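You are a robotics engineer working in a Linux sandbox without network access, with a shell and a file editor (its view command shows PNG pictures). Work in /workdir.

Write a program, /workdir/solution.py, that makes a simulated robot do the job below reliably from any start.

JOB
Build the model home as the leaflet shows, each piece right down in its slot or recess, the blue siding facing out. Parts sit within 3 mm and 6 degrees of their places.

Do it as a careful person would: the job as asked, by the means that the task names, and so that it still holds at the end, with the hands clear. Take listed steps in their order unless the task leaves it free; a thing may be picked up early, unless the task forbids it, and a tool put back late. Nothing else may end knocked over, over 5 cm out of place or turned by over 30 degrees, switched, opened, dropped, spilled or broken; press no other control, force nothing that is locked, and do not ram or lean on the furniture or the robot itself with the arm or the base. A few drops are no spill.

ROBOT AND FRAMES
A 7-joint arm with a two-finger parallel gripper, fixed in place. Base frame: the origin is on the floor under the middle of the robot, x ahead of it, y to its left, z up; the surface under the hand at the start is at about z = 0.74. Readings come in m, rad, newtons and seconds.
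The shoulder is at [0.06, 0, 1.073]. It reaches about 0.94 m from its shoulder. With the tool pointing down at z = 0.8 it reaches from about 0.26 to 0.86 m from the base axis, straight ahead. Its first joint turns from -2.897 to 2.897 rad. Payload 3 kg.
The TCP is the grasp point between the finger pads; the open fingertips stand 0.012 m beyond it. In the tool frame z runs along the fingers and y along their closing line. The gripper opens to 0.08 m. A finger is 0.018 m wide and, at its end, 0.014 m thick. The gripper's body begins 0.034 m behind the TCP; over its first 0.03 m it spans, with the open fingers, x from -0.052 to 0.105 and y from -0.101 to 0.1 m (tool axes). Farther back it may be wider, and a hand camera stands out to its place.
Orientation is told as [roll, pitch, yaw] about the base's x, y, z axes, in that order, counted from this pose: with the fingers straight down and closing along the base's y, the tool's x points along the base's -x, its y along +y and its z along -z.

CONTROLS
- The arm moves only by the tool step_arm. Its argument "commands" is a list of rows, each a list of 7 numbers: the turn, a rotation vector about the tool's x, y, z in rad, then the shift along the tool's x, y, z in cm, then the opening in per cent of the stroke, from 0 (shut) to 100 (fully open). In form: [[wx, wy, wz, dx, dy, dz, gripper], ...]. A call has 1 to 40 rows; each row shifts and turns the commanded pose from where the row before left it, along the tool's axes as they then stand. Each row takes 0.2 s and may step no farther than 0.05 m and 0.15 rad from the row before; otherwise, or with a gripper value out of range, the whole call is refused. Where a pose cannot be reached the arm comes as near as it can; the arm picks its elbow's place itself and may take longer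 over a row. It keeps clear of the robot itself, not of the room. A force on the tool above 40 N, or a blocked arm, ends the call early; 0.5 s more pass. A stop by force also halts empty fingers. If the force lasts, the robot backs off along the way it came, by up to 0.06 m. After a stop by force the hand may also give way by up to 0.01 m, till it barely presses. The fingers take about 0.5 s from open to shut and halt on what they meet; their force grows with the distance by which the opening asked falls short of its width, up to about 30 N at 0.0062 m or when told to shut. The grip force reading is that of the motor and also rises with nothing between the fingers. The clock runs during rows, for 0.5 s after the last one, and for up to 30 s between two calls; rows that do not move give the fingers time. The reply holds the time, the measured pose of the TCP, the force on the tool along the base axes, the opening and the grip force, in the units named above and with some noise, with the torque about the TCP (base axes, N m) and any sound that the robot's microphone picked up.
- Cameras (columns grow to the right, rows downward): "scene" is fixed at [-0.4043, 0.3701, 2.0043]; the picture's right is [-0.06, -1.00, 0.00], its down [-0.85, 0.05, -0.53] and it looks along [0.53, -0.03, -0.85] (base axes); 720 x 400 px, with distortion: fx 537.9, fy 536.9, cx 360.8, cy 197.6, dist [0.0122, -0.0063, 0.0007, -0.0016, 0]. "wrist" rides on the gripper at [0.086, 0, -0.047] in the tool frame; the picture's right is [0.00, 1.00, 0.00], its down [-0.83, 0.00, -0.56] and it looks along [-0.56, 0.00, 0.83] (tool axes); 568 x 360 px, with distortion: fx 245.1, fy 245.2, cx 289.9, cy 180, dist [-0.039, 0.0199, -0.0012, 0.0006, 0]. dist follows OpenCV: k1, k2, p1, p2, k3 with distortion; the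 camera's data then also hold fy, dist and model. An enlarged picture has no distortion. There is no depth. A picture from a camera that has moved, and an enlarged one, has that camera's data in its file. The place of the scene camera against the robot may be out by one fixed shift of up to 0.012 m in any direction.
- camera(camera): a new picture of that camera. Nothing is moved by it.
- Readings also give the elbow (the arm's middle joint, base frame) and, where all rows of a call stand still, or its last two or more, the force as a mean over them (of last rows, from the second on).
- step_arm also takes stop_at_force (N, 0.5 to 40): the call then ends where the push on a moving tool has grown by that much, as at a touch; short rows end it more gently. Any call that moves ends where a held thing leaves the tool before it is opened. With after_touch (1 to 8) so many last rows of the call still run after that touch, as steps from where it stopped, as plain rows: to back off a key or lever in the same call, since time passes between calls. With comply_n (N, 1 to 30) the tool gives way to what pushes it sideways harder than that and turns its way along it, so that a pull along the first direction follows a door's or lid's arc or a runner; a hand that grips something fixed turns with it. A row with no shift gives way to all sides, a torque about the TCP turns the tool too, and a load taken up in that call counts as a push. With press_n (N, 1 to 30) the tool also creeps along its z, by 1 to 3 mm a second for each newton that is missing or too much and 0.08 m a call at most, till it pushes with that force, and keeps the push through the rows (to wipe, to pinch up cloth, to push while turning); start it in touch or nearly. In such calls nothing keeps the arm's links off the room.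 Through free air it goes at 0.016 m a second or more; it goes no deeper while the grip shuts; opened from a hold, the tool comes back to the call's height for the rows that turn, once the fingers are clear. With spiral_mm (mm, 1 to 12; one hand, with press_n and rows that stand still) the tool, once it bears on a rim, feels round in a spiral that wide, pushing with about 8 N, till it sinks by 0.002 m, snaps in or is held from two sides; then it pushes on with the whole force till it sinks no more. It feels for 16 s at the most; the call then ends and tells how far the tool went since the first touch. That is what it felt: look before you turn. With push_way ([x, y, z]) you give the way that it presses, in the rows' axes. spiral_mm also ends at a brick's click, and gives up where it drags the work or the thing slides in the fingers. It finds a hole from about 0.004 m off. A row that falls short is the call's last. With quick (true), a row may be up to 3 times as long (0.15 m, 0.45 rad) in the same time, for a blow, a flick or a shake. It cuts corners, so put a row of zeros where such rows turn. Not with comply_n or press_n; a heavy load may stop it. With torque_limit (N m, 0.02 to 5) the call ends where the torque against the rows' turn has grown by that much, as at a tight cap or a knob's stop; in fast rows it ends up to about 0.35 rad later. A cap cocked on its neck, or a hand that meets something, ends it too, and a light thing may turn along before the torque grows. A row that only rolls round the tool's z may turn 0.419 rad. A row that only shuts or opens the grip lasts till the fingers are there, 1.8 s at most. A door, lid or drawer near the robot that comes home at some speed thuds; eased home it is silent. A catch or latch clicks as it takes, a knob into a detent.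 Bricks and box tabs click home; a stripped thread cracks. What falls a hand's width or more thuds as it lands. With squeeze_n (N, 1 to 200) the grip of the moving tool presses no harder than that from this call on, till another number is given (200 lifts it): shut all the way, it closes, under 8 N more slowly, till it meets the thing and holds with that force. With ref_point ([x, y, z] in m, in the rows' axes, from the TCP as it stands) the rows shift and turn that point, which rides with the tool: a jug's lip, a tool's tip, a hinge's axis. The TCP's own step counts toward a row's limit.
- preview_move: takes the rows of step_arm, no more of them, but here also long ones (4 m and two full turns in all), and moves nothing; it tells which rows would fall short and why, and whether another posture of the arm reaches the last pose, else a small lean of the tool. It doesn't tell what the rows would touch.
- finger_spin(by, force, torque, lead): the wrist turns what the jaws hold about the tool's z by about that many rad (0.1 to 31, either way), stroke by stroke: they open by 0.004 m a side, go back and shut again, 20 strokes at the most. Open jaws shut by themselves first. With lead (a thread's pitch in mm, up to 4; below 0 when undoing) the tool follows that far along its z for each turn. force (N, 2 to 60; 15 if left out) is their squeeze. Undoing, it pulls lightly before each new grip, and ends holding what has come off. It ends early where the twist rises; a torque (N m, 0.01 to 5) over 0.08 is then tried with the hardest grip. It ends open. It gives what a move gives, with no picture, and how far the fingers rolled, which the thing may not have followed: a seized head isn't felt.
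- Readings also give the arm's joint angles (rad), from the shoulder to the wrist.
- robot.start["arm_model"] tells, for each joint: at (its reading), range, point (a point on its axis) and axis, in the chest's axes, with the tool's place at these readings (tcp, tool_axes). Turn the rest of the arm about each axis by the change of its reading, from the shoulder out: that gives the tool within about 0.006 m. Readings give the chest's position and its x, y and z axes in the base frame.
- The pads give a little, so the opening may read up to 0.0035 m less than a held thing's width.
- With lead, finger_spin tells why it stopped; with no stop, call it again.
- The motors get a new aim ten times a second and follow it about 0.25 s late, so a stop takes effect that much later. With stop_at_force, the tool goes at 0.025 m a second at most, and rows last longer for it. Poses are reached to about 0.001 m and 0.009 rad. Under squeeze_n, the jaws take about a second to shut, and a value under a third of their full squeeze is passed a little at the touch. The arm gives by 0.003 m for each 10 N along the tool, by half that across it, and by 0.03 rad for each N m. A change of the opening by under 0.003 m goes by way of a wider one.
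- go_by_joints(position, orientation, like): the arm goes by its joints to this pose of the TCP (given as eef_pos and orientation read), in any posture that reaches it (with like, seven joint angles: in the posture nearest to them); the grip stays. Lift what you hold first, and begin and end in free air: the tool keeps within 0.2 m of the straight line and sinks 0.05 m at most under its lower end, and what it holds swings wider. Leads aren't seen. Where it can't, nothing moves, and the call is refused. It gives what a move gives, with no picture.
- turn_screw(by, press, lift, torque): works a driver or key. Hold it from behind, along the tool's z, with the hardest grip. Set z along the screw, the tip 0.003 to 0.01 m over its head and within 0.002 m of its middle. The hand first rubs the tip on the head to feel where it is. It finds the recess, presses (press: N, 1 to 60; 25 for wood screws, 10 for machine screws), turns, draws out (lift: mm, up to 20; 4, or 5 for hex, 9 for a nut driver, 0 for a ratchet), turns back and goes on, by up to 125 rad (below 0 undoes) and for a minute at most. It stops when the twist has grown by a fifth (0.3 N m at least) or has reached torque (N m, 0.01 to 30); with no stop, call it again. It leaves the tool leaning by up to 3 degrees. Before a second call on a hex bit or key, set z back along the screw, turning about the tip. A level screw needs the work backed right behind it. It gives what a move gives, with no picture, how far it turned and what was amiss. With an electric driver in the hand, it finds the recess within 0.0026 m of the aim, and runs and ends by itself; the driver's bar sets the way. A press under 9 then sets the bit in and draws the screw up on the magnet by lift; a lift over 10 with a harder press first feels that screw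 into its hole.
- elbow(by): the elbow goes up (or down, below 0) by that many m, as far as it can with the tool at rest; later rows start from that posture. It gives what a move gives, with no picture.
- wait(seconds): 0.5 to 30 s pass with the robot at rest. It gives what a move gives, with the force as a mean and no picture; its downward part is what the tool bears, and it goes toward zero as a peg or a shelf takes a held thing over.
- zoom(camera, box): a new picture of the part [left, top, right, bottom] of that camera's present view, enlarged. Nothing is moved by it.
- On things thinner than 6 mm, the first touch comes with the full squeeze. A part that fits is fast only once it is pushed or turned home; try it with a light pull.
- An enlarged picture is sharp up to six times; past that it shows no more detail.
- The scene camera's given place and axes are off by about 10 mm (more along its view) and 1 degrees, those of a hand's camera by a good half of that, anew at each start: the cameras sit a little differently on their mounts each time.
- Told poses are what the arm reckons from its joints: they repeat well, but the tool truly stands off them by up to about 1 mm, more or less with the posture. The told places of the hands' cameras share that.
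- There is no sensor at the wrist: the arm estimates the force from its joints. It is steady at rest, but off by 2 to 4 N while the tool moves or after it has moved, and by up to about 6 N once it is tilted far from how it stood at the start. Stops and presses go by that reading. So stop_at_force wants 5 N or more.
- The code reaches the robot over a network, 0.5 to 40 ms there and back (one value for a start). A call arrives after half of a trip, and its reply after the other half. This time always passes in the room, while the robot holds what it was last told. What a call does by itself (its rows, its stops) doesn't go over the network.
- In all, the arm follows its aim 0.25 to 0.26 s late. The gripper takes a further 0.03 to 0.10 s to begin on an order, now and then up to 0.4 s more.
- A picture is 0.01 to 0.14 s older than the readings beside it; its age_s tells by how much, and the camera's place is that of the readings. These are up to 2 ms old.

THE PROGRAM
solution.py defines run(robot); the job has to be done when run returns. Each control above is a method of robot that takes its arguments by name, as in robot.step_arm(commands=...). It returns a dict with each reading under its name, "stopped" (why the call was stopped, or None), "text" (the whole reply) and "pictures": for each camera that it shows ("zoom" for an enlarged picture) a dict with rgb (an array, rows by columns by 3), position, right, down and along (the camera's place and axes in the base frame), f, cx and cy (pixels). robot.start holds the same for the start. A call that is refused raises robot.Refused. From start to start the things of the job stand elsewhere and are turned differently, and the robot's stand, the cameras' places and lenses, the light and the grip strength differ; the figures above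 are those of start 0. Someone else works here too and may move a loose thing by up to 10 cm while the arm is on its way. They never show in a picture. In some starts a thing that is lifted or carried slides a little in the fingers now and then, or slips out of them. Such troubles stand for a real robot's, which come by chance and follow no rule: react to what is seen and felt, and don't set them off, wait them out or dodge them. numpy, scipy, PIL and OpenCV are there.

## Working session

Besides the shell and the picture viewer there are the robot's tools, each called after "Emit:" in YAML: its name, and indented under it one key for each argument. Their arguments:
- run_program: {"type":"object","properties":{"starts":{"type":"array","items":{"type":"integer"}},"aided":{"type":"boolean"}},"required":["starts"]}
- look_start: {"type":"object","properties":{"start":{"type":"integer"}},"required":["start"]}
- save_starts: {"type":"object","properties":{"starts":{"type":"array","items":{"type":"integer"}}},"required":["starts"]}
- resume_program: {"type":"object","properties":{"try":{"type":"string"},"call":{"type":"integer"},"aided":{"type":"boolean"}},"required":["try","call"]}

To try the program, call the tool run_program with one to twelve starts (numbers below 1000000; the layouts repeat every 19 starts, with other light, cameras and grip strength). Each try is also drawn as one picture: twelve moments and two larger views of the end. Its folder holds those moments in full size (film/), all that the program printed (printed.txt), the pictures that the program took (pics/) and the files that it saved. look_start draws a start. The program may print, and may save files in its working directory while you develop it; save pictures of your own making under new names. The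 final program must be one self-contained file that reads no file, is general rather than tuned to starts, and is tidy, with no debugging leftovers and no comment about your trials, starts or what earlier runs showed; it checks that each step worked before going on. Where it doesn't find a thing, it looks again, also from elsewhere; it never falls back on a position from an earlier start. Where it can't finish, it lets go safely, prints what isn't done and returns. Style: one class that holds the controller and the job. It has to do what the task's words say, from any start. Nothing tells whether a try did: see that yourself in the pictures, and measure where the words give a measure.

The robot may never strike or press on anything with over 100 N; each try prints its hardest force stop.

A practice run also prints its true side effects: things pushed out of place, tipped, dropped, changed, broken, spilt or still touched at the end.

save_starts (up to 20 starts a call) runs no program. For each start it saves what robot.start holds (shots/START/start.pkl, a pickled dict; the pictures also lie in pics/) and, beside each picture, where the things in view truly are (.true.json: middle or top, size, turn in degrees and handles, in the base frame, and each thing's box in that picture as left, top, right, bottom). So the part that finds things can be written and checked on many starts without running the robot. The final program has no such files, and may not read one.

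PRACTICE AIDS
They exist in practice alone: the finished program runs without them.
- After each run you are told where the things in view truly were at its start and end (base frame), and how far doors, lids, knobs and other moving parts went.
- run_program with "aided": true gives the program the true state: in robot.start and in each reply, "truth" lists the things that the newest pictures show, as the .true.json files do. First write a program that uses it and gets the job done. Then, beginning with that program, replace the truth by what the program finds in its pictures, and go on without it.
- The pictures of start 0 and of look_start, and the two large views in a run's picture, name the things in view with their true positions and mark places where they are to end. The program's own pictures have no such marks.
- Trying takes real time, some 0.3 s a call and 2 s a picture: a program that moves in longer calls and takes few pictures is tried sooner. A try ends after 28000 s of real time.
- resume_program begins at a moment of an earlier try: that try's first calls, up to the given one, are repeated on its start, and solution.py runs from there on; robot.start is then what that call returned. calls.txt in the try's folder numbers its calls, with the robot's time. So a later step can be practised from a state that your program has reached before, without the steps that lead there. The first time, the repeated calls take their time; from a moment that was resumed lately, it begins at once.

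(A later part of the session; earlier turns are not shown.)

```bash
cd /workdir; sed -n 1,470p dev/src/50_builder.py
```

```text
# ---------------------------------------------------------------- the controller and the job

LINK_RADIUS = 62.0
ROOMY = 9.0
CLEAR, SURE, LIKELY = 1.65, 1.4, 1.15

# The doubt in a pose's three shifts and three turns.
ON_TABLE = (4, 4, 0.6, 0.004, 0.004, 0.1)
ANYHOW = (3, 3, 3, 0.1, 0.1, 0.1)
AS_EXAMINED = (1, 1, 0.1, 0.002, 0.002, 0.02)
AS_SIGHTED = (1, 1, 0.6, 0.0015, 0.0015, 0.005)
IN_FINGERS = (0.8, 0.7, 2.5, 0.004, 0.04, 0.006)

# Where to try a piece's place, one time after another: along and across the finger pads.
FEELERS = ((0, 0), (-0.8, 0), (1.3, 0.9), (-1.3, -0.9), (1.3, -0.9), (-1.3, 0.9), (3, 0), (-3, 0))
HOVER = 90.0

# How to bend a way at its middle: outward from the shoulder, to the left and up.
DETOURS = (None, (-100, 0, 70), (-40, -120, 40), (-40, 120, 40), (-200, 0, 140), (-80, -220, 80), (-80, 220, 80))


class Setback(Exception):
    """A step did not work out and has to be tried anew."""


class Impasse(Exception):
    """The job cannot be finished."""


def is_lying(piece, pose):
    return piece.name in SMALL and pose is not None and pose[2, 2] < 0.7


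def no_plan():
    return Record(merit=-np.inf, hold=None, rest=None)


class Builder:
    """Moves the arm, keeps track of where everything is and builds the home."""

    def __init__(self, robot):
        self.robot = robot
        self.arm = arm_from(robot.start)
        self.read(robot.start)
        self.aim, self.opening = self.tool, 80.0
        self.wrist = robot.start['pictures']['wrist']
        self.told_mount = inverse(self.tool) @ self.told_pose(self.wrist)
        self.mount, self.bias = np.eye(4), np.zeros(3)
        self.white = np.float32([-0.06, 0.06, 5.28])
        self.plot = self.rack = self.leaflet = self.table_top = self.table_room = None
        self.house, self.plot_lost = PLOT, False
        self.held = self.grip = self.traced = self.held_width = None
        self.centres = []  # where, across the pads, the camera saw the middle of each piece that went in
        self.pieces = [Record(step=step, name=name, body=SHAPES[name], home=home, aside=aside, slot=None,
                              pose=None, refuge=None, guesses=[], trail=[], tried=[],
                              racked=name in WALLS, felt_home=False, placed=False)
                       for step, (name, home, aside) in enumerate(BUILD)]
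        for name, slot in IN_RACK:
            next(piece for piece in self.pieces if piece.name == name and piece.slot is None).slot = slot

    # ------------------------------------------------------------ moving

    def read(self, reply):
        self.tool = twist(1000 * np.array(reply['eef_pos']))
        self.tool[:3, :3] = Rotation.from_euler('xyz', reply['orientation']).as_matrix() * (-1, 1, -1)
        self.joints = np.array(reply['joint angles'])
        self.width = 1000 * reply['width']
        self.force = np.array(reply['force'])
        self.stopped = reply['stopped']

    def rows(self, commands, **options):
        """Runs rows of a turn and a shift in mm, with the present opening."""
        commands = [[*map(float, row[:3]), *(float(mm) / 10 for mm in row[3:]), self.opening / 0.8] for row in commands]
        self.read(self.robot.step_arm(commands=commands, **options))

    def glide(self, goal, pace=25.0, **options):
        """Moves the tool straight to a pose, so many mm a row. True if nothing stopped it."""
        way, turn = (goal - self.aim)[:3, 3], turn_of(inverse(self.aim) @ goal)
        count = int(np.clip(np.ceil(max(np.linalg.norm(way) / pace, np.linalg.norm(turn) / 0.1)), 1, 39))
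        commands = [[*turn / count, *way / count @ (self.aim @ twist(turn=turn * k / count))[:3, :3]]
                    for k in range(count)]
        self.rows(commands + [[0] * 6], **options)
        if not self.stopped:
            self.aim = goal
        elif options and np.linalg.norm(turn) < 0.02:
            self.aim = at(*unit(way) * (unit(way) @ (self.tool - goal)[:3, 3])) @ goal
        else:
            self.aim = self.tool
        return not self.stopped

    def reach(self, goal, pace=25.0):
        """Glides through free air and takes out any miss beyond the arm's own coarseness."""
        for _ in range(3):
            if not self.glide(goal, pace):
                return False
            miss, turn = (goal - self.tool)[:3, 3], turn_of(inverse(goal) @ self.tool)
            if np.hypot(*miss[:2]) < 1.0 and abs(miss[2]) < 1.5 and np.linalg.norm(turn) < 0.012:
                return True
            self.aim = self.tool
        return np.linalg.norm(miss) < 3.0

    def set_fingers(self, opening):
        self.opening = float(np.clip(opening, 0, 80))
        self.rows([[0] * 6] * 2)

    def hop(self, joints):
        """Goes to a posture by the joints, or else straight to its tool pose."""
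        goal = forward(self.arm, joints)[0]
        angles = Rotation.from_matrix(goal[:3, :3] * (-1, 1, -1)).as_euler('xyz')
        try:
            self.read(self.robot.go_by_joints(position=(goal[:3, 3] / 1000).tolist(), orientation=angles.tolist(),
                                              like=joints.tolist()))
            self.aim = self.tool if self.stopped else goal
            return not self.stopped
        except self.robot.Refused:
            return self.reach(goal)

    def obstacles(self, without=None, ahead=False):
        """Everything known to stand on the table, as (shape, pose) pairs; ahead: at that piece's turn."""
        things = [(PLOT, self.plot), (RACK, self.rack), self.leaflet or (None, None)]
        for piece in self.pieces:
            if piece is not without and piece is not self.held:
                built = piece.placed or (ahead and piece.step < without.step)
                things.append((piece.body, self.plot @ piece.home if built else piece.pose))
        return [thing for thing in things if thing[1] is not None]

    def room(self, joints, obstacles):
        """How much room the hand, what it holds and the forearm have in a posture."""
        tool = forward(self.arm, joints)[0]
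        points = [PALM.hull[::3], fingers(round(max(self.opening, self.width))).hull[::6]]
        if self.held:
            points.append(apply(self.grip, self.held.body.hull[::2]))
        return min(clearance(apply(tool, np.concatenate(points)), obstacles),
                   clearance(link_points(self.arm, joints), obstacles, 60 + LINK_RADIUS) - LINK_RADIUS)

    def routes(self, goal):
        """Ways to a pose, the lowest and most direct first: a pose to rise to, and postures to pass from there."""
        final, lowest = posture(self.arm, goal), min(self.aim[2, 3], goal[2, 3])
        rises = (0, 15, 30, 50, 70, 95, 120, 150, 190, 240, 300, 380) if final is not None else ()
        for detour, rise in itertools.product(DETOURS, rises):
            start, end = (at(z=max(lowest + rise - pose[2, 3], 0)) @ pose for pose in (self.aim, goal))
            first, last = follow(self.arm, start, self.joints), follow(self.arm, end, final)
            if first is None:
                start, first = self.aim, self.joints
            stops = [first, last]
            if detour and last is not None:
                middle = forward(self.arm, (first + last) / 2)[0]
                bend = apply(at(yaw=heading(middle[:3, 3])), detour)
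                stops.insert(1, settle(self.arm, at(*bend) @ middle, (first + last) / 2))
            if all(joints is not None for joints in stops):
                yield start, stops

    def travel(self, goal):
        """Brings the tool to a pose: up as far as need be, across by the joints, and down."""
        obstacles, best = self.obstacles() + [TABLE_TOP], (0, None, None)
        for start, stops in self.routes(goal):
            room = min(self.room(joints, obstacles) for joints in stepping(stops, 0.05))
            best = best_of([best, (room - 0.5 * len(stops), start, stops)])
            if room > 22:
                break
        room, start, stops = best
        if room < 5:
            raise Setback('there is no free way for the arm')
        arrived = start[2, 3] - self.aim[2, 3] < 1 or self.glide(start)
        for joints in stepping(stops, (0.6, 0.5, 1, 0.7, 1, 1, 2.2))[1:]:
            arrived = arrived and self.hop(joints)
        if not (arrived and (np.allclose(self.aim[:3, 3], goal[:3, 3], atol=0.5) or self.reach(goal))):
            raise Setback(f'the arm was stopped on its way ({self.stopped})')

    # ------------------------------------------------------------ looking

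    @staticmethod
    def told_pose(picture):
        pose = twist(1000 * np.array(picture['position']))
        pose[:3, :3] = Rotation.from_matrix(np.array([picture[k] for k in ('right', 'down', 'along')]).T).as_matrix()
        return pose

    def place_camera(self, view):
        """Gives a view its camera's and tool's pose as they are best known."""
        view.told = at(*-self.bias) @ view.reported
        view.camera, view.tool = view.told @ self.mount, view.told @ inverse(self.told_mount)
        view.screens = [(fingers(round(view.width), 3), view.tool), (PALM_ALONE, view.tool)]
        view.white = self.white
        return view

    def photograph(self, box):
        picture = self.robot.zoom(camera='wrist', box=[float(side) for side in box])['pictures']['zoom']
        rgb = np.ascontiguousarray(picture['rgb'][..., :3])
        return self.place_camera(Record(
            rgb=rgb, image=np.log(np.float32(rgb) + 25), focal=picture['f'], maps={}, width=self.width,
            centre=np.array([picture['cx'], picture['cy']]), reported=self.told_pose(picture), reading=self.tool))

    def look(self, points, margin=10.0):
        """A picture enlarged on some points, with so many mm around them."""
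        lens = Record(camera=self.tool @ self.told_mount @ self.mount, focal=self.wrist['f'],
                      centre=np.array([self.wrist['cx'], self.wrist['cy']]))
        size = np.array(self.wrist['rgb'].shape[1::-1], float)
        pixels, spare = project(lens, points), margin * scale(lens, points.mean(0))
        low, high = np.clip(pixels.min(0) - spare, 0, size), np.clip(pixels.max(0) + spare, 0, size)
        half = size / 2 * np.clip(((high - low) / size).max(), 0.2, 1)
        middle = np.clip((low + high) / 2, half, size - half)
        return self.photograph([*(middle - half), *(middle + half)])

    def vantage(self, point, distance, yaw, tilt=0.0, slant=0.42):
        """The tool pose that puts the camera so far from a point, which it sees this far off the fingers' line."""
        pose = hand_pose((0, 0, 0), yaw, tilt)
        eye = (self.told_mount @ self.mount)[:3, 3]
        return at(*(point - apply(pose, eye + distance * np.array([-np.sin(slant), 0, np.cos(slant)])))) @ pose

    def go_and_face(self, point, distance, yaws, tilts=(0.0, 0.2, -0.2, 0.4, 0.6), slant=0.42):
        """Goes to the first free vantage on a point among some yaws; returns that yaw, or None."""
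        obstacles = self.obstacles() + [TABLE_TOP]
        for farther, yaw, tilt in itertools.product((0, 70, 150), yaws, tilts):
            goal = self.vantage(point, distance + farther, yaw, tilt, slant)
            joints = posture(self.arm, goal)
            if joints is not None and self.room(joints, obstacles) > 30:
                self.travel(goal)
                return yaw
        return None

    def survey(self, offset=0.0):
        """Pictures of all the table within reach, from high up."""
        self.set_fingers(80)
        angles = np.radians([-40, -10, 20, 50, 80]) + offset
        if heading(self.tool[:3, 3]) > angles.mean():
            angles = angles[::-1]
        views = []
        self.reach(at(z=max(0, TABLE + 400 - self.aim[2, 3])) @ self.aim)
        for angle in angles:
            self.travel(hand_pose(polar(430, angle, TABLE + 460), angle, -0.2))
            views += [self.photograph((142, top, 426, top + 180)) for top in (0, 140)]
        return views

    def free_spots(self, others, spacing, middle=(400, 100), reach=900):
        """Spots on the table around a point, within the arm's reach and beside the other things."""
        spots = np.array([*middle[:2], TABLE]) + lattice(reach, spacing)
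        spots = spots[charted(self.table_top, spots) & (np.linalg.norm((spots - SHOULDER)[:, :2], axis=1) < 980)]
        for other, pose in others:
            local = apply(inverse(pose), spots)[:, :2]
            spots = spots[~((local > other.low[:2] - 5) & (local < other.high[:2] + 5)).all(1)]
        return spots

    def grounded(self, spots):
        """The points on the table, the plot or the rack that lie under some spots."""
        spots = spots * (1, 1, 0) + TABLE * UP
        for body, pose in filter(is_fixture, self.obstacles()):
            for level in (LAWN, RACK_TOP, FLOOR):
                probes = apply(inverse(pose), spots) * (1, 1, 0) + (level - 0.5) * UP
                spots[gaps(body.planes, probes).min(1) < 0, 2] = TABLE + level
        return spots

    def search_table(self, body, poses, views, others, *area, anywhere=False):
        """The distinct poses in which the views may show a body beside the others, the likeliest first.

        The body is looked for on the table; anywhere means on the plot and the rack as well.
        """
        beside = [thing for thing in others if not (anywhere and is_fixture(thing))]
        spots, found = self.free_spots(beside, 1.5 * grain(body), *area), []
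        for score, pose in search(body, poses, views, [], self.grounded(spots) if anywhere else spots):
            distinct = all(apart(body.middle, pose, other) > 25 for other in found)
            if score > 0.3 and distinct and clearance(apply(pose, body.hull), filter(is_fixture, beside)) > -2:
                found.append(pose)
        return found

    def look_around(self, pose, body):
        """A picture from high up of a body and of all the places to which it may have been moved."""
        middle, reach = apply(pose, body.middle), 110 + body.radius
        self.go_and_face(middle, 380, heading(middle) + np.array([0, 0.8, -0.8]))
        return self.look(middle + lattice(reach, reach), 0)

    def find_plot(self, views):
        """Finds the plot, and on it learns how the camera really sits on the hand."""
        for guess in self.search_table(PLOT, turns(PLOT), views, [])[:2]:
            middle, close = apply(guess, (0, 0, FLOOR)), []
            angle = heading(middle)
            self.note('guess', None, guess, clearest(PLOT, guess, views, 1), '')
            pairs = self.find_leaflet(angle)
            for turn, tilt, slant, aside in ((-1.5, 0, 0.45, 0), (0, -0.15, 0.7, -70), (0, 0.5, 0.4, 0),
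                                             (0, -0.15, 0.7, 70), (1.5, 0, 0.45, 0)):
                point = middle + aside * np.array([-np.sin(angle), np.cos(angle), 0])
                if self.go_and_face(point, 290, [angle + k * turn for k in (1, 0.7, 0.4)], [tilt], slant) is not None:
                    close.append(self.look(middle + lattice(110, 110), 0))
            self.learn_told_mount(views + close)
            close += clearest(PLOT, guess, views, 2)
            mount, plot, used = calibrate([self.place_camera(view) for view in close], guess)
            self.note('calibrate', None, plot, close, used)
            if used >= 4:
                self.mount, self.plot = mount, standing(plot)
                self.leaflet = leaning_board(triangulate(*map(self.place_camera, pairs)), angle) or self.leaflet
                return True
        return False

    def learn_told_mount(self, views):
        """Relates the camera's told poses, which are the finer ones, to the tool's readings."""
        slopes = np.concatenate([np.c_[view.reading[:3, :3], np.eye(3)] for view in views])
        offsets = np.concatenate([(view.reported - view.reading)[:3, 3] for view in views])
        shift, self.bias = np.linalg.lstsq(slopes, offsets, rcond=None)[0].reshape(2, 3)
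        turn = Rotation.from_matrix([(inverse(view.reading) @ view.reported)[:3, :3] for view in views]).mean()
        self.told_mount = twist(shift, turn.as_rotvec())

    def find_leaflet(self, angle):
        """Measures the leaflet's stand, the one tall thing near the plot, from a pair of pictures."""
        self.leaflet = None
        for tilt, radius in ((0.45, 480), (0.3, 580)):
            pair = []
            for side in (-45, 45):
                self.travel(hand_pose(polar(radius, angle + side / radius, TABLE + 430), angle, tilt))
                pair.append(self.photograph((85, 20, 483, 272)))
            self.leaflet = leaning_board(triangulate(*pair), angle)
            if self.leaflet:
                break
        return pair

    def find_pieces(self, views):
        """Gives the rack and every piece its likeliest places in the survey."""
        for rack in self.search_rack(views)[:1]:
            self.put_rack(rack)
        for name in ('roof', 'bed', 'tree', 'porch', 'sofa', 'steps', 'bathtub', 'kitchen counter'):
            for piece in (piece for piece in self.pieces if piece.name == name):
                piece.pose, *piece.guesses = self.search_piece(piece, views)[:3] or [None]

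    def search_rack(self, views, *area):
        body = assembled(RACK, [(piece.body, piece.slot) for piece in self.pieces if piece.racked], 8)
        poses = self.search_table(body, turns(body), views, [(PLOT, self.plot)], *area)[:2]
        return [pose @ at(yaw=flip) for pose in poses for flip in (0, np.pi)]

    def put_rack(self, rack):
        self.rack = rack
        for piece in self.pieces:
            if piece.racked:
                piece.pose = rack @ piece.slot

    def search_piece(self, piece, views, *area, fallen=False):
        poses = attitudes(piece.name, fallen)
        return self.search_table(piece.body, poses, views, self.obstacles(piece), *area, anywhere=fallen)

    def sightings(self, piece, views, *area):
        """The poses in which the views may show a piece: in its rack, standing on the table, or fallen."""
        for rack in self.search_rack(views, *area)[:3] if piece.racked else ():
            self.put_rack(rack)
            yield piece.pose
        if not piece.trail:
            yield from self.search_piece(piece, views, *area)[:3]
        if piece.trail or not area:
            yield from self.search_piece(piece, views, *area, fallen=True)[:3]

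    def likely_poses(self, piece):
        """Where a piece may be: where it was, near there or along the way it was carried, as surveyed, or anywhere."""
        last = piece.pose
        if last is not None:
            yield last
            for pose in piece.trail or [self.rack if piece.racked else last]:
                view = self.look_around(pose, RACK if piece.racked else piece.body)
                yield from self.sightings(piece, [view], pose[:3, 3], 130)
        yield from piece.guesses
        yield from self.sightings(piece, self.survey(0.26))

    def view_twice(self, body, pose, screens):
        """Close pictures of a body from two sides on which little hides it."""
        middle, skin = apply(pose, body.middle), apply(pose, body.skin[::5])
        distance, views = 190 + 0.6 * body.radius, []

        def drawback(yaw):
            eye = (self.vantage(middle, distance, yaw) @ self.told_mount)[:3, 3]
            unseen = np.any([hidden(*screen, eye, skin) for screen in screens], 0).mean()
            return abs(wrap(yaw - heading(middle))) + 6 * unseen

        yaws = sorted(yaw_of(pose) + QUARTER * np.arange(4), key=drawback)
        for _ in range(2):
            taken = self.go_and_face(middle, distance, yaws)
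            if taken is not None:
                views.append(self.look(apply(pose, body.corners), 20))
                yaws = [yaw for yaw in yaws if abs(np.sin(yaw - taken)) > 0.6] + [taken + 0.5, taken - 0.5]
        return views

    def possible(self, body, pose, others):
        """Whether a pose leaves a body above the ground, and most of it outside the other pieces."""
        points = apply(pose, body.hull)
        ground, inside = self.grounded(points)[:, 2], np.zeros(len(points), bool)
        for other, there in itertools.filterfalse(is_fixture, others):
            inside |= gaps(other.planes, apply(inverse(there), points)).min(1) < 0
        return inside.mean() < 0.45 and np.percentile(ground - 8 * (ground > TABLE) - points[:, 2], 93) < 5

    def match(self, piece, guess, views, screens):
        """How surely the views show a piece near a guessed pose, and its pose in them.

        Unless it clearly stands as guessed, it is also tried on its other sides and leaning.
        """
        body, middle = piece.body, apply(guess, piece.body.middle)

        def judged(pose, play, doubt):
            pose = fit(body, pose, views, screens, play, reaches=(1.5, 1.2, 0.9, 0.9))
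            if not self.possible(body, pose, screens):
                return 0, pose
            merit = likeness(body, pose, views, screens) * min(1, exposed(body, pose, views, screens) / 0.4) - doubt
            if is_lying(piece, pose) and not (piece.trail or is_lying(piece, guess)):
                merit -= 0.2
            if apart(body.middle, pose, self.plot @ piece.home) < 6:
                merit += 0.25 * (piece.felt_home + (piece.name in WALLS))
            return merit, pose

        flips = [guess] + ([] if piece.name in LIKE_TURNS else [swivelled(guess, middle, np.pi * UP)])
        matches = [judged(climb(body, pose, views, screens, 3, 0.7), ON_TABLE, 0) for pose in flips]
        if best_of(matches)[0] < CLEAR:
            if piece.name in SMALL or piece.trail:
                spots = self.grounded(middle + lattice(9 * grain(body), 1.5 * grain(body)))
                for _, pose in search(body, attitudes(piece.name, True), views, screens, spots)[:6]:
                    matches.append(judged(climb(body, pose, views, screens, 1.5, 0.7), ON_TABLE, 0.05))
            likeliest = [pose for _, pose in sorted(matches, key=lambda match: -match[0])]
            for pose in [guess] + likeliest[:4 if piece.trail else 1]:
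                blur = max(grain(body), 2.8) if piece.trail else 2.8
                matches.append(judged(climb(body, pose, views, screens, blur, 0.7, 3, pose[:3, :3].T), ANYHOW, 0.08))
        self.note('examine', piece, best_of(matches)[1], views, ' '.join('%.2f' % m[0] for m in matches))
        return best_of(matches)

    def examine(self, piece, guess):
        """Takes a close look at where a piece may be; returns how surely it is there, and its pose."""
        screens = self.obstacles(piece)
        views = self.view_twice(piece.body, guess, screens)
        return self.match(piece, guess, views, screens) if views else (0, guess)

    def locate(self, piece):
        """Makes sure of where a piece is, going through its likely poses until one is beyond doubt."""
        best, seen, middle = (0, None), [], piece.body.middle
        for guess in self.likely_poses(piece):
            if all(apart(piece.body.corners, guess, other) > 5 for other in seen):
                merit, pose = self.examine(piece, guess)
                if merit > 0.9 and apart(middle, pose, guess) > 15:
                    merit, pose = self.examine(piece, pose)
                seen.append(pose)
                best = best_of([best, (merit, pose)])
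                if merit > SURE:
                    break
        if best[0] < LIKELY:
            raise Impasse(f'the {piece.name} was not found')
        piece.pose, piece.trail = best[1], []

    def sight_plot(self):
        """Corrects the plot's pose from a picture; False if that shows the plot to be elsewhere."""
        view, start = self.look(apply(self.plot, self.house.corners), 0), self.plot
        screens = [(piece.body, view.tool @ self.grip if piece is self.held else piece.pose)
                   for piece in self.pieces if not piece.placed and piece.pose is not None]
        if visible_edges(self.house, start, view, screens).weights.sum() < 25:
            return True
        matches = []
        for guess, doubt in ((start, 0), (climb(self.house, start, [view], screens, 3, 0.75), 0.08)):
            pose = fit(self.house, guess, [view], screens, AS_SIGHTED, reaches=(1.8, 1.2, 0.9, 0.9))
            matches.append((support(self.house, pose, [view], screens, least=25) - doubt, pose))
        merit, pose = best_of(matches)
        self.note('plot', None, pose, [view], ' '.join('%.2f' % m[0] for m in matches))
        if merit > 0.4:
            self.plot = standing(pose)
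        return merit > 0.4

    def find_plot_again(self):
        """Finds the plot at or near where it was."""
        last, beside = self.plot, [self.leaflet] if self.leaflet else []
        moved_to = self.search_table(self.house, turns(PLOT), [self.look_around(last, PLOT)], beside, last[:3, 3], 130)
        for self.plot in moved_to[:2] + [last]:
            middle = apply(self.plot, self.house.middle)
            yaws = heading(middle) + np.array([0, 0.8, -0.8])
            if self.go_and_face(middle, 300, yaws) is not None and self.sight_plot():
                return
        raise Impasse('the plot was not found again')

    def pads(self):
        """A frame in the tool's, at the held piece's middle: along the finger pads, across them and up."""
        frame = at(*apply(self.grip, self.held.body.middle))
        along = unit(np.cross((0, 1, 0), UP @ self.tool[:3, :3]))
        frame[:3, :3] = np.c_[along, (0, 1, 0), np.cross(along, (0, 1, 0))]
```

```bash
cd /workdir; sed -n 470,940p dev/src/50_builder.py
```

```text
        frame[:3, :3] = np.c_[along, (0, 1, 0), np.cross(along, (0, 1, 0))]
        return frame

    def sight_held(self):
        """Checks that the piece is still held, sees how it lies across the pads and follows a slide down them."""
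        self.check_grip()
        body, screens = self.held.body, self.obstacles()
        points = apply(self.grip, body.hull)
        view = self.look(apply(self.tool, points[points[:, 0] < 85]), 11)
        slide = slide_since(self.traced, view, screens) if self.traced else 0
        self.grip = at(*-slide * UP @ view.tool[:3, :3]) @ self.grip
        pose, frame = view.tool @ self.grip, view.tool @ self.pads()
        seen = fit(body, pose, [view], screens, IN_FINGERS, frame, reaches=(1.8, 1.4, 1.0, 0.7, 0.7))
        share = support(body, seen, [view], screens, 0.5)
        self.note('held', self.held, seen, [view], '%.2f' % share)
        self.note('slid', self.held, seen, [], round(slide, 1)) if slide else 0
        if share > 0.42:
            self.grip = nudged(self.grip, self.pads(), step_to(pose, seen, frame) * (0, 1, 0, 0, 0, 1))
        if slide or not self.traced:
            self.traced = trace(body, seen, view, screens)

    # ------------------------------------------------------------ picking and placing

    def shaft(self, tool):
        """How high the arm can move straight above a tool pose (0: not enough), and its postures at both ends."""
        for rise in (HOVER, HOVER / 2):
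            high = posture(self.arm, at(z=rise) @ tool)
            low = follow(self.arm, at(z=-4) @ tool, high)
            if low is not None:
                return rise, [low, high]
        return 0, []

    def ease(self, tool, opening, obstacles, in_place=False):
        """How freely the open hand stands at a pose, about in mm; 18 is ample."""
        palm = apply(tool, PALM.hull)
        height = palm[:, 2].min() - TABLE
        around = min(clearance(palm, obstacles, 20), 4 + height / 2 if height > 3.5 else 0)
        if not charted(self.table_room, palm[palm[:, 2] < TABLE + 25]).all():
            around = min(around, max(around / 2, 3))
        beside = [thing for thing in obstacles if not (in_place and thing[0] is PLOT)]
        return min(around, 3 * clearance(apply(tool, fingers(round(opening)).hull[::2]), beside, 6), 18)

    @staticmethod
    def ways_to_hold(piece, pose):
        return lying_holds(piece.body, pose) if is_lying(piece, pose) else holds(piece.name)

    def plan_carry(self, piece, start, end, obstacles, ways=None):
        """The best hold on a piece that leaves the hand free and within reach at a start, an end, or both."""
        count, plans = 1 if start is None or is_lying(piece, start) else LIKE_TURNS.get(piece.name, 1), []
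        for hold in ways or self.ways_to_hold(piece, start):
            there = 18 if end is None else self.ease(end @ hold.pose, hold.width + 7, obstacles, True)
            for like in [at(yaw=2 * np.pi * turn / count) for turn in range(count)] if there > 2.5 else ():
                tools = [pose @ turn @ hold.pose
                         for pose, turn in ((start, like), (end, np.eye(4))) if pose is not None]
                here = 18 if start is None else self.ease(tools[0], hold.opening, obstacles)
                if here > 2.5:
                    failures = sum(abs(tools[0] - other)[:3].max(0) @ (1, 1, 1, 0.02) < 0.7 for other in piece.tried)
                    merit = min(here, there) + 0.2 * (here + there) - hold.cost - 8 * failures
                    plans.append(Record(merit=merit, hold=hold, like=like, tools=tools, rest=None))
        best = no_plan()
        for plan in sorted(plans, key=lambda plan: -plan.merit):
            if plan.merit < best.merit:
                break
            rises, ends = zip(*map(self.shaft, plan.tools))
            if min(rises):
                ends = np.concatenate(ends)
                plan.merit -= 0.5 * abs(ends[0, 6] - ends[-2, 6]) + 10 * strain(ends) + 0.1 * (HOVER - min(rises))
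                free = min(clearance(link_points(self.arm, joints), obstacles, 80) for joints in ends) > LINK_RADIUS + 5
                if free and plan.merit > best.merit:
                    best = plan
        return best

    def plan_onward(self, piece, side, frame, obstacles, ways=None):
        """The carry for a piece that rests on a side in a frame: to its place if it is upright, else a tip upward."""
        if not side:
            return self.plan_carry(piece, frame, self.plot @ piece.home, obstacles, ways)
        hold, leaning = tipping(piece.name, side)
        plan = self.plan_carry(piece, frame @ resting_poses(piece.name)[side], frame @ leaning, obstacles, [hold])
        plan.rest = frame @ leaning
        return plan

    def rests(self, piece, obstacles):
        """A few open spots on the table where a piece can be set down."""
        spots = self.free_spots(obstacles, 13)
        spots = spots[charted(self.table_room, spots) > piece.body.radius + 8]
        radius = np.linalg.norm((spots - SHOULDER)[:, :2], axis=1)
        room = np.array([clearance(spot[None] + 10 * UP, obstacles, 130) for spot in spots])
        chosen = []
        for i in np.argsort(0.25 * abs(radius - 540) - room):
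            distinct = all(np.linalg.norm(spots[i] - other) > 60 for other in chosen)
            if len(chosen) < 5 and room[i] > piece.body.radius + 8 and distinct:
                chosen.append(spots[i])
        return chosen

    def plan_rest(self, piece):
        """How to move a piece to a rest from which it can well be carried on when its turn comes."""
        now, then, side = self.obstacles(piece), self.obstacles(piece, ahead=True), self.footing(piece)[0]
        first = self.plan_carry(piece, piece.pose, None, now)
        if first.merit < 0:
            ways = [askew(hold, piece.body, skew * piece.pose[2, :3])
                    for hold in self.ways_to_hold(piece, piece.pose) for skew in (-0.6, -0.3, 0.3, 0.6)]
            first = max(first, self.plan_carry(piece, piece.pose, None, now, ways), key=lambda plan: plan.merit)
        last, best, bar = self.plan_carry(piece, None, self.plot @ piece.home, then), no_plan(), -np.inf
        for spot in self.rests(piece, now + then) if first.hold and last.hold else ():
            for frame in (at(*spot, turn * np.pi / 6) for turn in range(12)):
                rest = frame @ resting_poses(piece.name)[side]
                onward = self.plan_onward(piece, side, frame, then, [last.hold])
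                plan = self.plan_carry(piece, piece.pose, rest, now, [first.hold]) if onward.hold else onward
                if plan.merit + onward.merit > bar:
                    best, bar = plan, plan.merit + onward.merit
                    best.rest, best.merit = rest, min(plan.merit, onward.merit)
        return best

    def plan_wall(self, piece, start, obstacles):
        """How to carry a wall by its faces: to its place, or else to its slot in the rack."""
        plan = self.plan_carry(piece, start, self.plot @ piece.home, obstacles)
        for turn in (0, np.pi):
            if plan.merit < 0:
                rest = self.rack @ piece.slot @ at(yaw=turn)
                detour = self.plan_carry(piece, start, rest, obstacles)
                if detour.merit > plan.merit + 4 and apart(piece.body.middle, start, rest) > 10:
                    plan, plan.rest = detour, rest
        return plan

    def plan_upending(self, piece, obstacles):
        """How to stand a wall that lies flat on its end in an empty slot, where its faces can be gripped."""
        walls, best, bar = [other for other in self.pieces if other.name in WALLS], no_plan(), -np.inf
        slots = [(self.rack @ other.slot, other) for other in walls if not other.racked]
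        slots += [(self.plot @ other.home, other) for other in walls if not other.placed]
        ways = [hold for hold in edge_holds(piece.name)
                if self.ease(piece.pose @ hold.pose, hold.opening, obstacles) > 2.5]
        others = list(itertools.filterfalse(is_fixture, obstacles))
        for rest in (slot @ end for slot, owner in slots for end in on_end(piece.name, 2 * owner.body.high[0]) if ways):
            plan = self.plan_carry(piece, piece.pose, rest, obstacles, ways)
            if plan.merit + 12 > bar and clearance(apply(rest, piece.body.hull), others) > 4:
                merit = plan.merit + min(self.plan_wall(piece, rest, obstacles).merit, 12)
                if merit > bar:
                    best, bar, best.rest = plan, merit, rest
        return best

    def plan(self, piece):
        """How to carry a piece on: directly, or by way of a rest if it isn't level or that gives much more room."""
        (side, frame), obstacles = self.footing(piece), self.obstacles(piece)
        if piece.name in WALLS:
            plan = self.plan_wall(piece, piece.pose, obstacles)
            return plan if plan.hold else self.plan_upending(piece, obstacles)
        plan = no_plan()
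        if frame is not None or not side:
            plan = self.plan_onward(piece, side, piece.pose if frame is None else frame, obstacles)
            plan.merit -= 20 * (piece.pose[2, 2] < 0.995 and not side)
        if plan.merit < ROOMY:
            detour = self.plan_rest(piece)
            plan = detour if detour.merit > plan.merit + (1.5 if side else 5) else plan
        return plan

    def hemmed_in(self, piece):
        """Whether a piece will be much harder to take hold of at its turn than it is now."""
        then = self.plan_carry(piece, piece.pose, None, self.obstacles(piece, ahead=True)).merit
        return then < ROOMY and self.plan_carry(piece, piece.pose, None, self.obstacles(piece)).merit > then + 5

    def blocker(self, piece):
        """A loose piece that keeps the hand from this one, if there is any."""
        if self.plan_carry(piece, piece.pose, None, self.obstacles(piece)).hold:
            return None
        loose = [other for other in self.pieces[piece.step + 1:] if other.name not in WALLS and other.pose is not None]
        for other in sorted(loose, key=lambda other: apart(np.zeros(3), other.pose, piece.pose))[:3]:
            obstacles = [thing for thing in self.obstacles(piece) if thing[1] is not other.pose]
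            if self.plan_carry(piece, piece.pose, None, obstacles).hold:
                return other
        return None

    @staticmethod
    def footing(piece):
        """The side on which a piece rests, and the frame on the table or in the rack in which it does.

        There is no such frame if the piece leans or lies on something else.
        """
        poses = resting_poses(piece.name)
        side = int(np.argmax([pose[2, :3] @ piece.pose[2, :3] for pose in poses]))
        frame, level = piece.pose @ inverse(poses[side]), TABLE + RACK_FLOOR * (piece.name in WALLS and not side)
        return side, standing(frame, level) if abs(frame[2, 3] - level) < 3.5 and frame[2, 2] > 0.995 else None

    def pick(self, piece, plan):
        """Takes a piece up, and checks that it is between the fingers."""
        body, hold, (side, frame) = piece.body, plan.hold, self.footing(piece)
        if hold is None:
            raise Setback('there is no way to take hold of it')
        if frame is not None:
            piece.pose = frame @ resting_poses(piece.name)[side]
        grasp = piece.pose @ plan.like @ hold.pose
        piece.tried.append(grasp)
        rise = apply(piece.pose, body.corners)[:, 2].max() - apply(grasp, fingers(0).corners)[:, 2].min()
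        self.travel(at(z=rise + 25) @ grasp)
        self.set_fingers(hold.opening)
        view, screens = self.look(apply(piece.pose, body.corners)), self.obstacles(piece)
        pose = fit(body, piece.pose, [view], screens, AS_EXAMINED, reaches=(1.8, 1.5, 1.2, 0.9, 0.9))
        share = support(body, pose, [view], screens, 0.9)
        self.note('pick', piece, pose, [view], '%.2f merit %.1f tilt %.2f side %d%s final %s' % (share, plan.merit, np.arccos(min(1, -grasp[2, 2])), side, '?' * (frame is None), plan.rest is None))
        if share < 0.48:
            raise Setback('it has moved')
        if piece.racked:
            racks = [pose @ at(yaw=turn) @ inverse(piece.slot) for turn in (0, np.pi)]
            self.put_rack(standing(min(racks, key=lambda rack: apart(RACK.corners, rack, self.rack))))
        piece.pose = pose @ plan.like
        self.close_on(piece, hold, rise)
        if piece.refuge is None:
            self.table_room = without_blot(self.table_room, piece.pose[:3, 3], body.radius + 45)
        if piece.refuge is None or apart(body.corners, piece.pose, self.plot @ piece.home) > 25:
            piece.refuge = piece.pose
        self.sight_held()
        self.glide(at(z=18) @ self.aim, 4)
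        self.check_grip()

    def close_on(self, piece, hold, rise):
        """Lowers the open fingers about a piece and shuts them. For a flat wall they first feel for the ground."""
        grasp = piece.pose @ hold.pose
        if self.reach(at(z=rise + 8) @ grasp):
            self.glide(grasp, 4, stop_at_force=8)
        if np.linalg.norm((self.tool - grasp)[:3, 3]) > 2.5:
            self.glide(at(z=rise + 25) @ self.aim)
            raise Setback('the hand met something')
        if piece.name in WALLS and hold.width > TAB:
            self.glide(at(z=-3.5) @ grasp, 0.5, stop_at_force=5)
            self.glide(at(z=self.tool[2, 3] - self.aim[2, 3] + 0.3) @ self.aim)
        self.set_fingers(0)
        self.note('grasp', piece, piece.pose, [], '%.1f z %.1f' % (self.width, (self.tool - grasp)[2, 3]))
        if not -3.5 - hold.give < self.width - hold.width < 1.5:
            self.set_fingers(hold.opening)
            self.glide(at(z=rise + 25) @ self.aim)
            raise Setback('the fingers missed it')
        off = inverse(self.tool) @ grasp
        off[1, 3] = np.median(self.centres or 0)
        self.grip = twist(off[:3, 3], turn_of(off) * (0, 1, 0)) @ inverse(hold.pose)
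        self.held, self.held_width, self.traced = piece, self.width, None
        piece.racked = piece.felt_home = False

    def dropped(self):
        return self.width < self.held_width - 2.5

    def check_grip(self):
        if self.dropped():
            raise Setback('it slipped out of the fingers')

    def over(self, place, rise, shift=(0, 0)):
        """The tool pose that has the held piece so high above a place, shifted along and across the pads."""
        tool = at(z=rise) @ place @ inverse(self.grip)
        return at(*(tool @ self.pads())[:3, :2] @ shift) @ tool

    def height_over(self, place):
        return (self.tool @ self.grip - place)[2, 3]

    def take_aim(self):
        """Looks at the held piece and at the plot below it."""
        self.sight_held()
        if not self.sight_plot():
            self.plot_lost = True
            raise Setback('the plot has been moved')

    def push_down(self, place, force):
        """Lowers the held piece gently till it bears on something; returns its height over the place."""
        self.glide(at(z=-self.height_over(place) - 2 - force / 3) @ self.aim, 0.7, stop_at_force=force)
        self.note('down', self.held, self.tool @ self.grip, [], '%.1f %s' % (self.height_over(place), bool(self.stopped)))
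        self.check_grip()
        return self.height_over(place)

    def gauge(self, floor):
        """Stands a held wall on a floor for a moment, which levels it and tells how low it hangs."""
        self.reach(self.over(floor, 10), 4)
        height = self.push_down(floor, 6)
        self.note('gauge', self.held, self.tool @ self.grip, [], round(height, 1))
        if abs(height) > 1:
            self.grip = at(*-height * UP @ self.tool[:3, :3]) @ self.grip
        self.glide(at(z=5) @ self.aim, 3)

    def slide_in(self, place, depth, shift, aside):
        """Dips one corner of a wall's tab into its slot, draws it to the slot's end and lowers the rest."""
        half = foot(self.held.body)[:, 0].max()
        way = 1 if aside @ place[:2, 0] + 0.5 * shift[0] >= 0 else -1
        tipped = twist((way * half, 0, 0), (0, way * (0.02 + 3.5 / half), 0)) @ at(-way * half)
        entry, end = (place @ at(way * k * (1.7 + half / 80 + 0.6 * abs(shift[0]))) @ tipped for k in (-1.1, 0.7))
        self.reach(self.over(entry, depth + 3, (0, shift[1])), 3)
        self.note('entry', self.held, self.tool @ self.grip, [], shift)
        if self.glide(self.over(entry, depth - 4.5, (0, shift[1])), 0.7, stop_at_force=6):
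            self.glide(self.over(end, depth - 4.5), 0.7, stop_at_force=6)
            self.note('end', self.held, self.tool @ self.grip, [], '%s %s' % (bool(self.stopped), self.force))
            drawn = inverse(place @ tipped) @ self.tool @ self.grip
            self.glide(self.over(place @ at(drawn[0, 3] - 0.5 * way), depth - 6), 0.7, stop_at_force=8)

    def feel_in(self, place, depth, shift):
        """Lowers the held piece onto its place. On the rim, one that stands firmly feels round for the opening."""
        self.reach(self.over(place, depth + 3, shift), 3)
        self.note('entry', self.held, self.tool @ self.grip, [], shift)
        if self.push_down(place, 5) > 0.3 * depth and self.held.name in SMALL - {'tree'}:
            self.rows([[0] * 6] * 2, press_n=10, spiral_mm=3, push_way=(-UP @ self.tool[:3, :3]).tolist())
            self.aim = self.tool
            self.note('spiral', self.held, self.tool @ self.grip, [], '%.1f %s' % (self.height_over(place), self.force))

    def insert(self, place, depth, aside, take_aim):
        """Brings the held piece down into a place, which is asked for anew after each look.

        After some tries, partly in will do: let go, the piece settles or can be gripped afresh.
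        The roof has play between the walls and is simply set down on them.
        """
        wall, long = self.held.name in WALLS and place()[2, 2] > 0.9, self.held.body.radius > 120
        for attempt, shift in enumerate(FEELERS):
            take_aim()
            if wall and not attempt:
                self.gauge(at(*aside, depth) @ place())
            if wall and (attempt or long):
                self.slide_in(place(), depth, shift, aside)
            else:
                self.feel_in(place(), depth, shift)
            entered, enough = self.height_over(place()) < depth - 0.5, (0.3 if attempt < 3 else 0.7) * depth
            if self.held.name == 'roof' or (entered and self.push_down(place(), 12) < enough):
                return
            self.glide(at(z=max(depth + 8 - self.height_over(place()), 3)) @ self.aim, 3)
        raise Setback('it does not go into its place')

    def place(self):
        """Sets the held piece down in its place and lets go."""
        piece = self.held
        depth, aside = DEPTHS[piece.name], self.plot[:2, :2] @ piece.aside
        headroom = max(self.shaft(self.over(self.plot @ piece.home, 0))[0], HOVER / 2)
        rise = min(max(self.house.high[2] - piece.home[2, 3], depth) + 24, headroom)
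        self.travel(self.over(at(*aside) @ self.plot @ piece.home, rise))
        self.take_aim()
        approach = at(*aside) @ self.plot @ piece.home
        self.reach(self.over(approach, rise))
        if not self.glide(self.over(approach, depth + 14), 5, stop_at_force=8):
            self.check_grip()
            raise Setback('it met something above its place')
        self.insert(lambda: self.plot @ piece.home, depth, aside, self.take_aim)
        piece.felt_home = self.height_over(self.plot @ piece.home) < min(0.3 * depth, 2)
        self.centres.append(self.pads()[1, 3])
        self.let_go()

    def seated(self, piece):
        """Whether a piece, as just seen, is right down in its place and the right way round.

        The arm feels depth more finely than the camera sees it, so a piece felt to go home may look less exact.
        """
        if apart(piece.body.middle, piece.pose, self.plot @ piece.home) > 20:
            return False
        self.sight_plot()
        off, like = inverse(self.plot @ piece.home) @ piece.pose, LIKE_TURNS.get(piece.name, 1)
        lift, shift = apply(off, foot(piece.body))[:, 2].max(), np.linalg.norm(off[:2, 3])
        self.note('inspect', piece, piece.pose, [], 'lift %.1f shift %.1f tilt %.1f' % (lift, shift, np.degrees(np.arccos(min(1, off[2, 2])))))
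        down = lift < 4.5 and off[2, 2] > 0.99 if piece.felt_home else lift < 2.3 and off[2, 2] > 0.997
        leeway = min(1.7 + 0.3 * len(piece.tried), 3) if piece.name == 'roof' else 3
        return down and shift < leeway and abs(wrap(like * yaw_of(off))) < 0.3 * like

    def set_down(self, place):
        """Stands the held piece on the table or in a spare slot, and lets go."""
        self.travel(self.over(place, 35))
        if self.held.name in WALLS and abs(place[2, 1]) < 0.06:
            self.insert(lambda: place, TAB, 6 * place[:2, 1], self.sight_held)
        else:
            self.sight_held()
            self.reach(self.over(place, 16), 5)
            self.push_down(place, 8)
        self.let_go()

    def let_go(self):
        piece, self.held = self.held, None
        piece.pose = self.tool @ self.grip
        rise = apply(piece.pose, piece.body.corners)[:, 2].max() - apply(self.tool, fingers(0).corners)[:, 2].min()
        self.glide(at(z=min(self.tool[2, 3] - self.aim[2, 3], 4)) @ self.aim)
        self.set_fingers(self.held_width + 8)
        self.glide(at(z=rise + 25) @ self.aim, 8)

    def recover(self):
        """After a setback: marks where a lost piece may have fallen or puts a held one back; finds a moved plot."""
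        piece = self.held
        if piece:
            self.glide(at(z=30) @ self.aim, 6)
            if self.dropped():
                start, end = piece.pose, self.tool @ self.grip
                count = int(np.linalg.norm((end - start)[:2, 3]) / 160 + 1.5)
                spots = self.grounded(np.linspace(end[:3, 3], start[:3, 3], count))
                piece.trail = [at(*spot, yaw_of(end)) for spot in spots]
                piece.pose, piece.guesses, self.held = piece.trail[0], [start], None
            else:
                self.set_down(piece.refuge)
        if self.plot_lost:
            self.find_plot_again()
            self.plot_lost = False

    # ------------------------------------------------------------ the job

    def get_bearings(self):
        """Finds the table, the plot, the leaflet and the pieces."""
        for offset in (0.0, 0.26):
            views = self.survey(offset)
            self.white = np.float32(np.median(table_tones(views), 0))
            self.table_top, self.table_room = chart_table([self.place_camera(view) for view in views])
            if self.find_plot(views):
                self.table_top, self.table_room = chart_table([self.place_camera(view) for view in views])
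                return self.find_pieces(views)
        raise Impasse('the plot was not found')

    def move_aside(self, piece):
        """Moves a piece to a rest where it will be easy to take hold of. True once that is done."""
        plan = self.plan_rest(piece)
        if plan.hold:
            self.pick(piece, plan)
            self.set_down(plan.rest)
        return True

    def install(self, piece):
        """Takes a piece one carry further toward its place. True once it is seen to sit there."""
        if self.seated(piece):
            piece.placed = True
            self.house = assembled(PLOT, [(other.body, other.home) for other in self.pieces if other.placed], 5)
            return True
        plan = self.plan(piece)
        blocker = None if plan.hold else self.blocker(piece)
        if blocker:
            self.persist(self.move_aside, blocker)
        else:
            self.pick(piece, plan)
            if plan.rest is None:
                self.place()
            else:
                self.set_down(plan.rest)
        return False

    def persist(self, step, piece):
        """Looks at a piece and does a step with it, again and again till the step says that it is done."""
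        for _ in range(20):
            try:
                self.recover()
                self.locate(piece)
                if step(piece):
                    return
            except Setback as setback:
                print(f'{piece.name}: {setback}')
        raise Impasse(f'the {piece.name} could not be put in its place')

    def build(self):
        """Puts all pieces in place in the leaflet's order. What the walls would hem in is moved before they go up."""
        self.get_bearings()
        first_wall = next(piece for piece in self.pieces if piece.name in WALLS)
        for piece in self.pieces:
            for later in self.pieces[piece.step:] if piece is first_wall else ():
                if later.name not in WALLS and later.pose is not None and self.hemmed_in(later):
                    self.persist(self.move_aside, later)
            self.persist(self.install, piece)

    def retire(self):
        """Puts down what is still held, takes the hand clear and says what isn't done."""
        if self.held:
            try:
                self.plot_lost = False
                self.recover()
            except Setback:
                self.glide(at(z=TABLE - self.aim[2, 3]) @ self.aim, 15, stop_at_force=6)
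                self.let_go()
        self.glide(at(z=max(0, TABLE + 260 - self.aim[2, 3])) @ self.aim)
        missing = [piece.name for piece in self.pieces if not piece.placed]
        print('Not in place: ' + ', '.join(missing) if missing else 'The model home is built.')


def run(robot):
    builder = Builder(robot)
    try:
        builder.build()
    except (Impasse, Setback, robot.Refused) as trouble:
        print(f'Stopped: {trouble}')
    finally:
        builder.retire()
```

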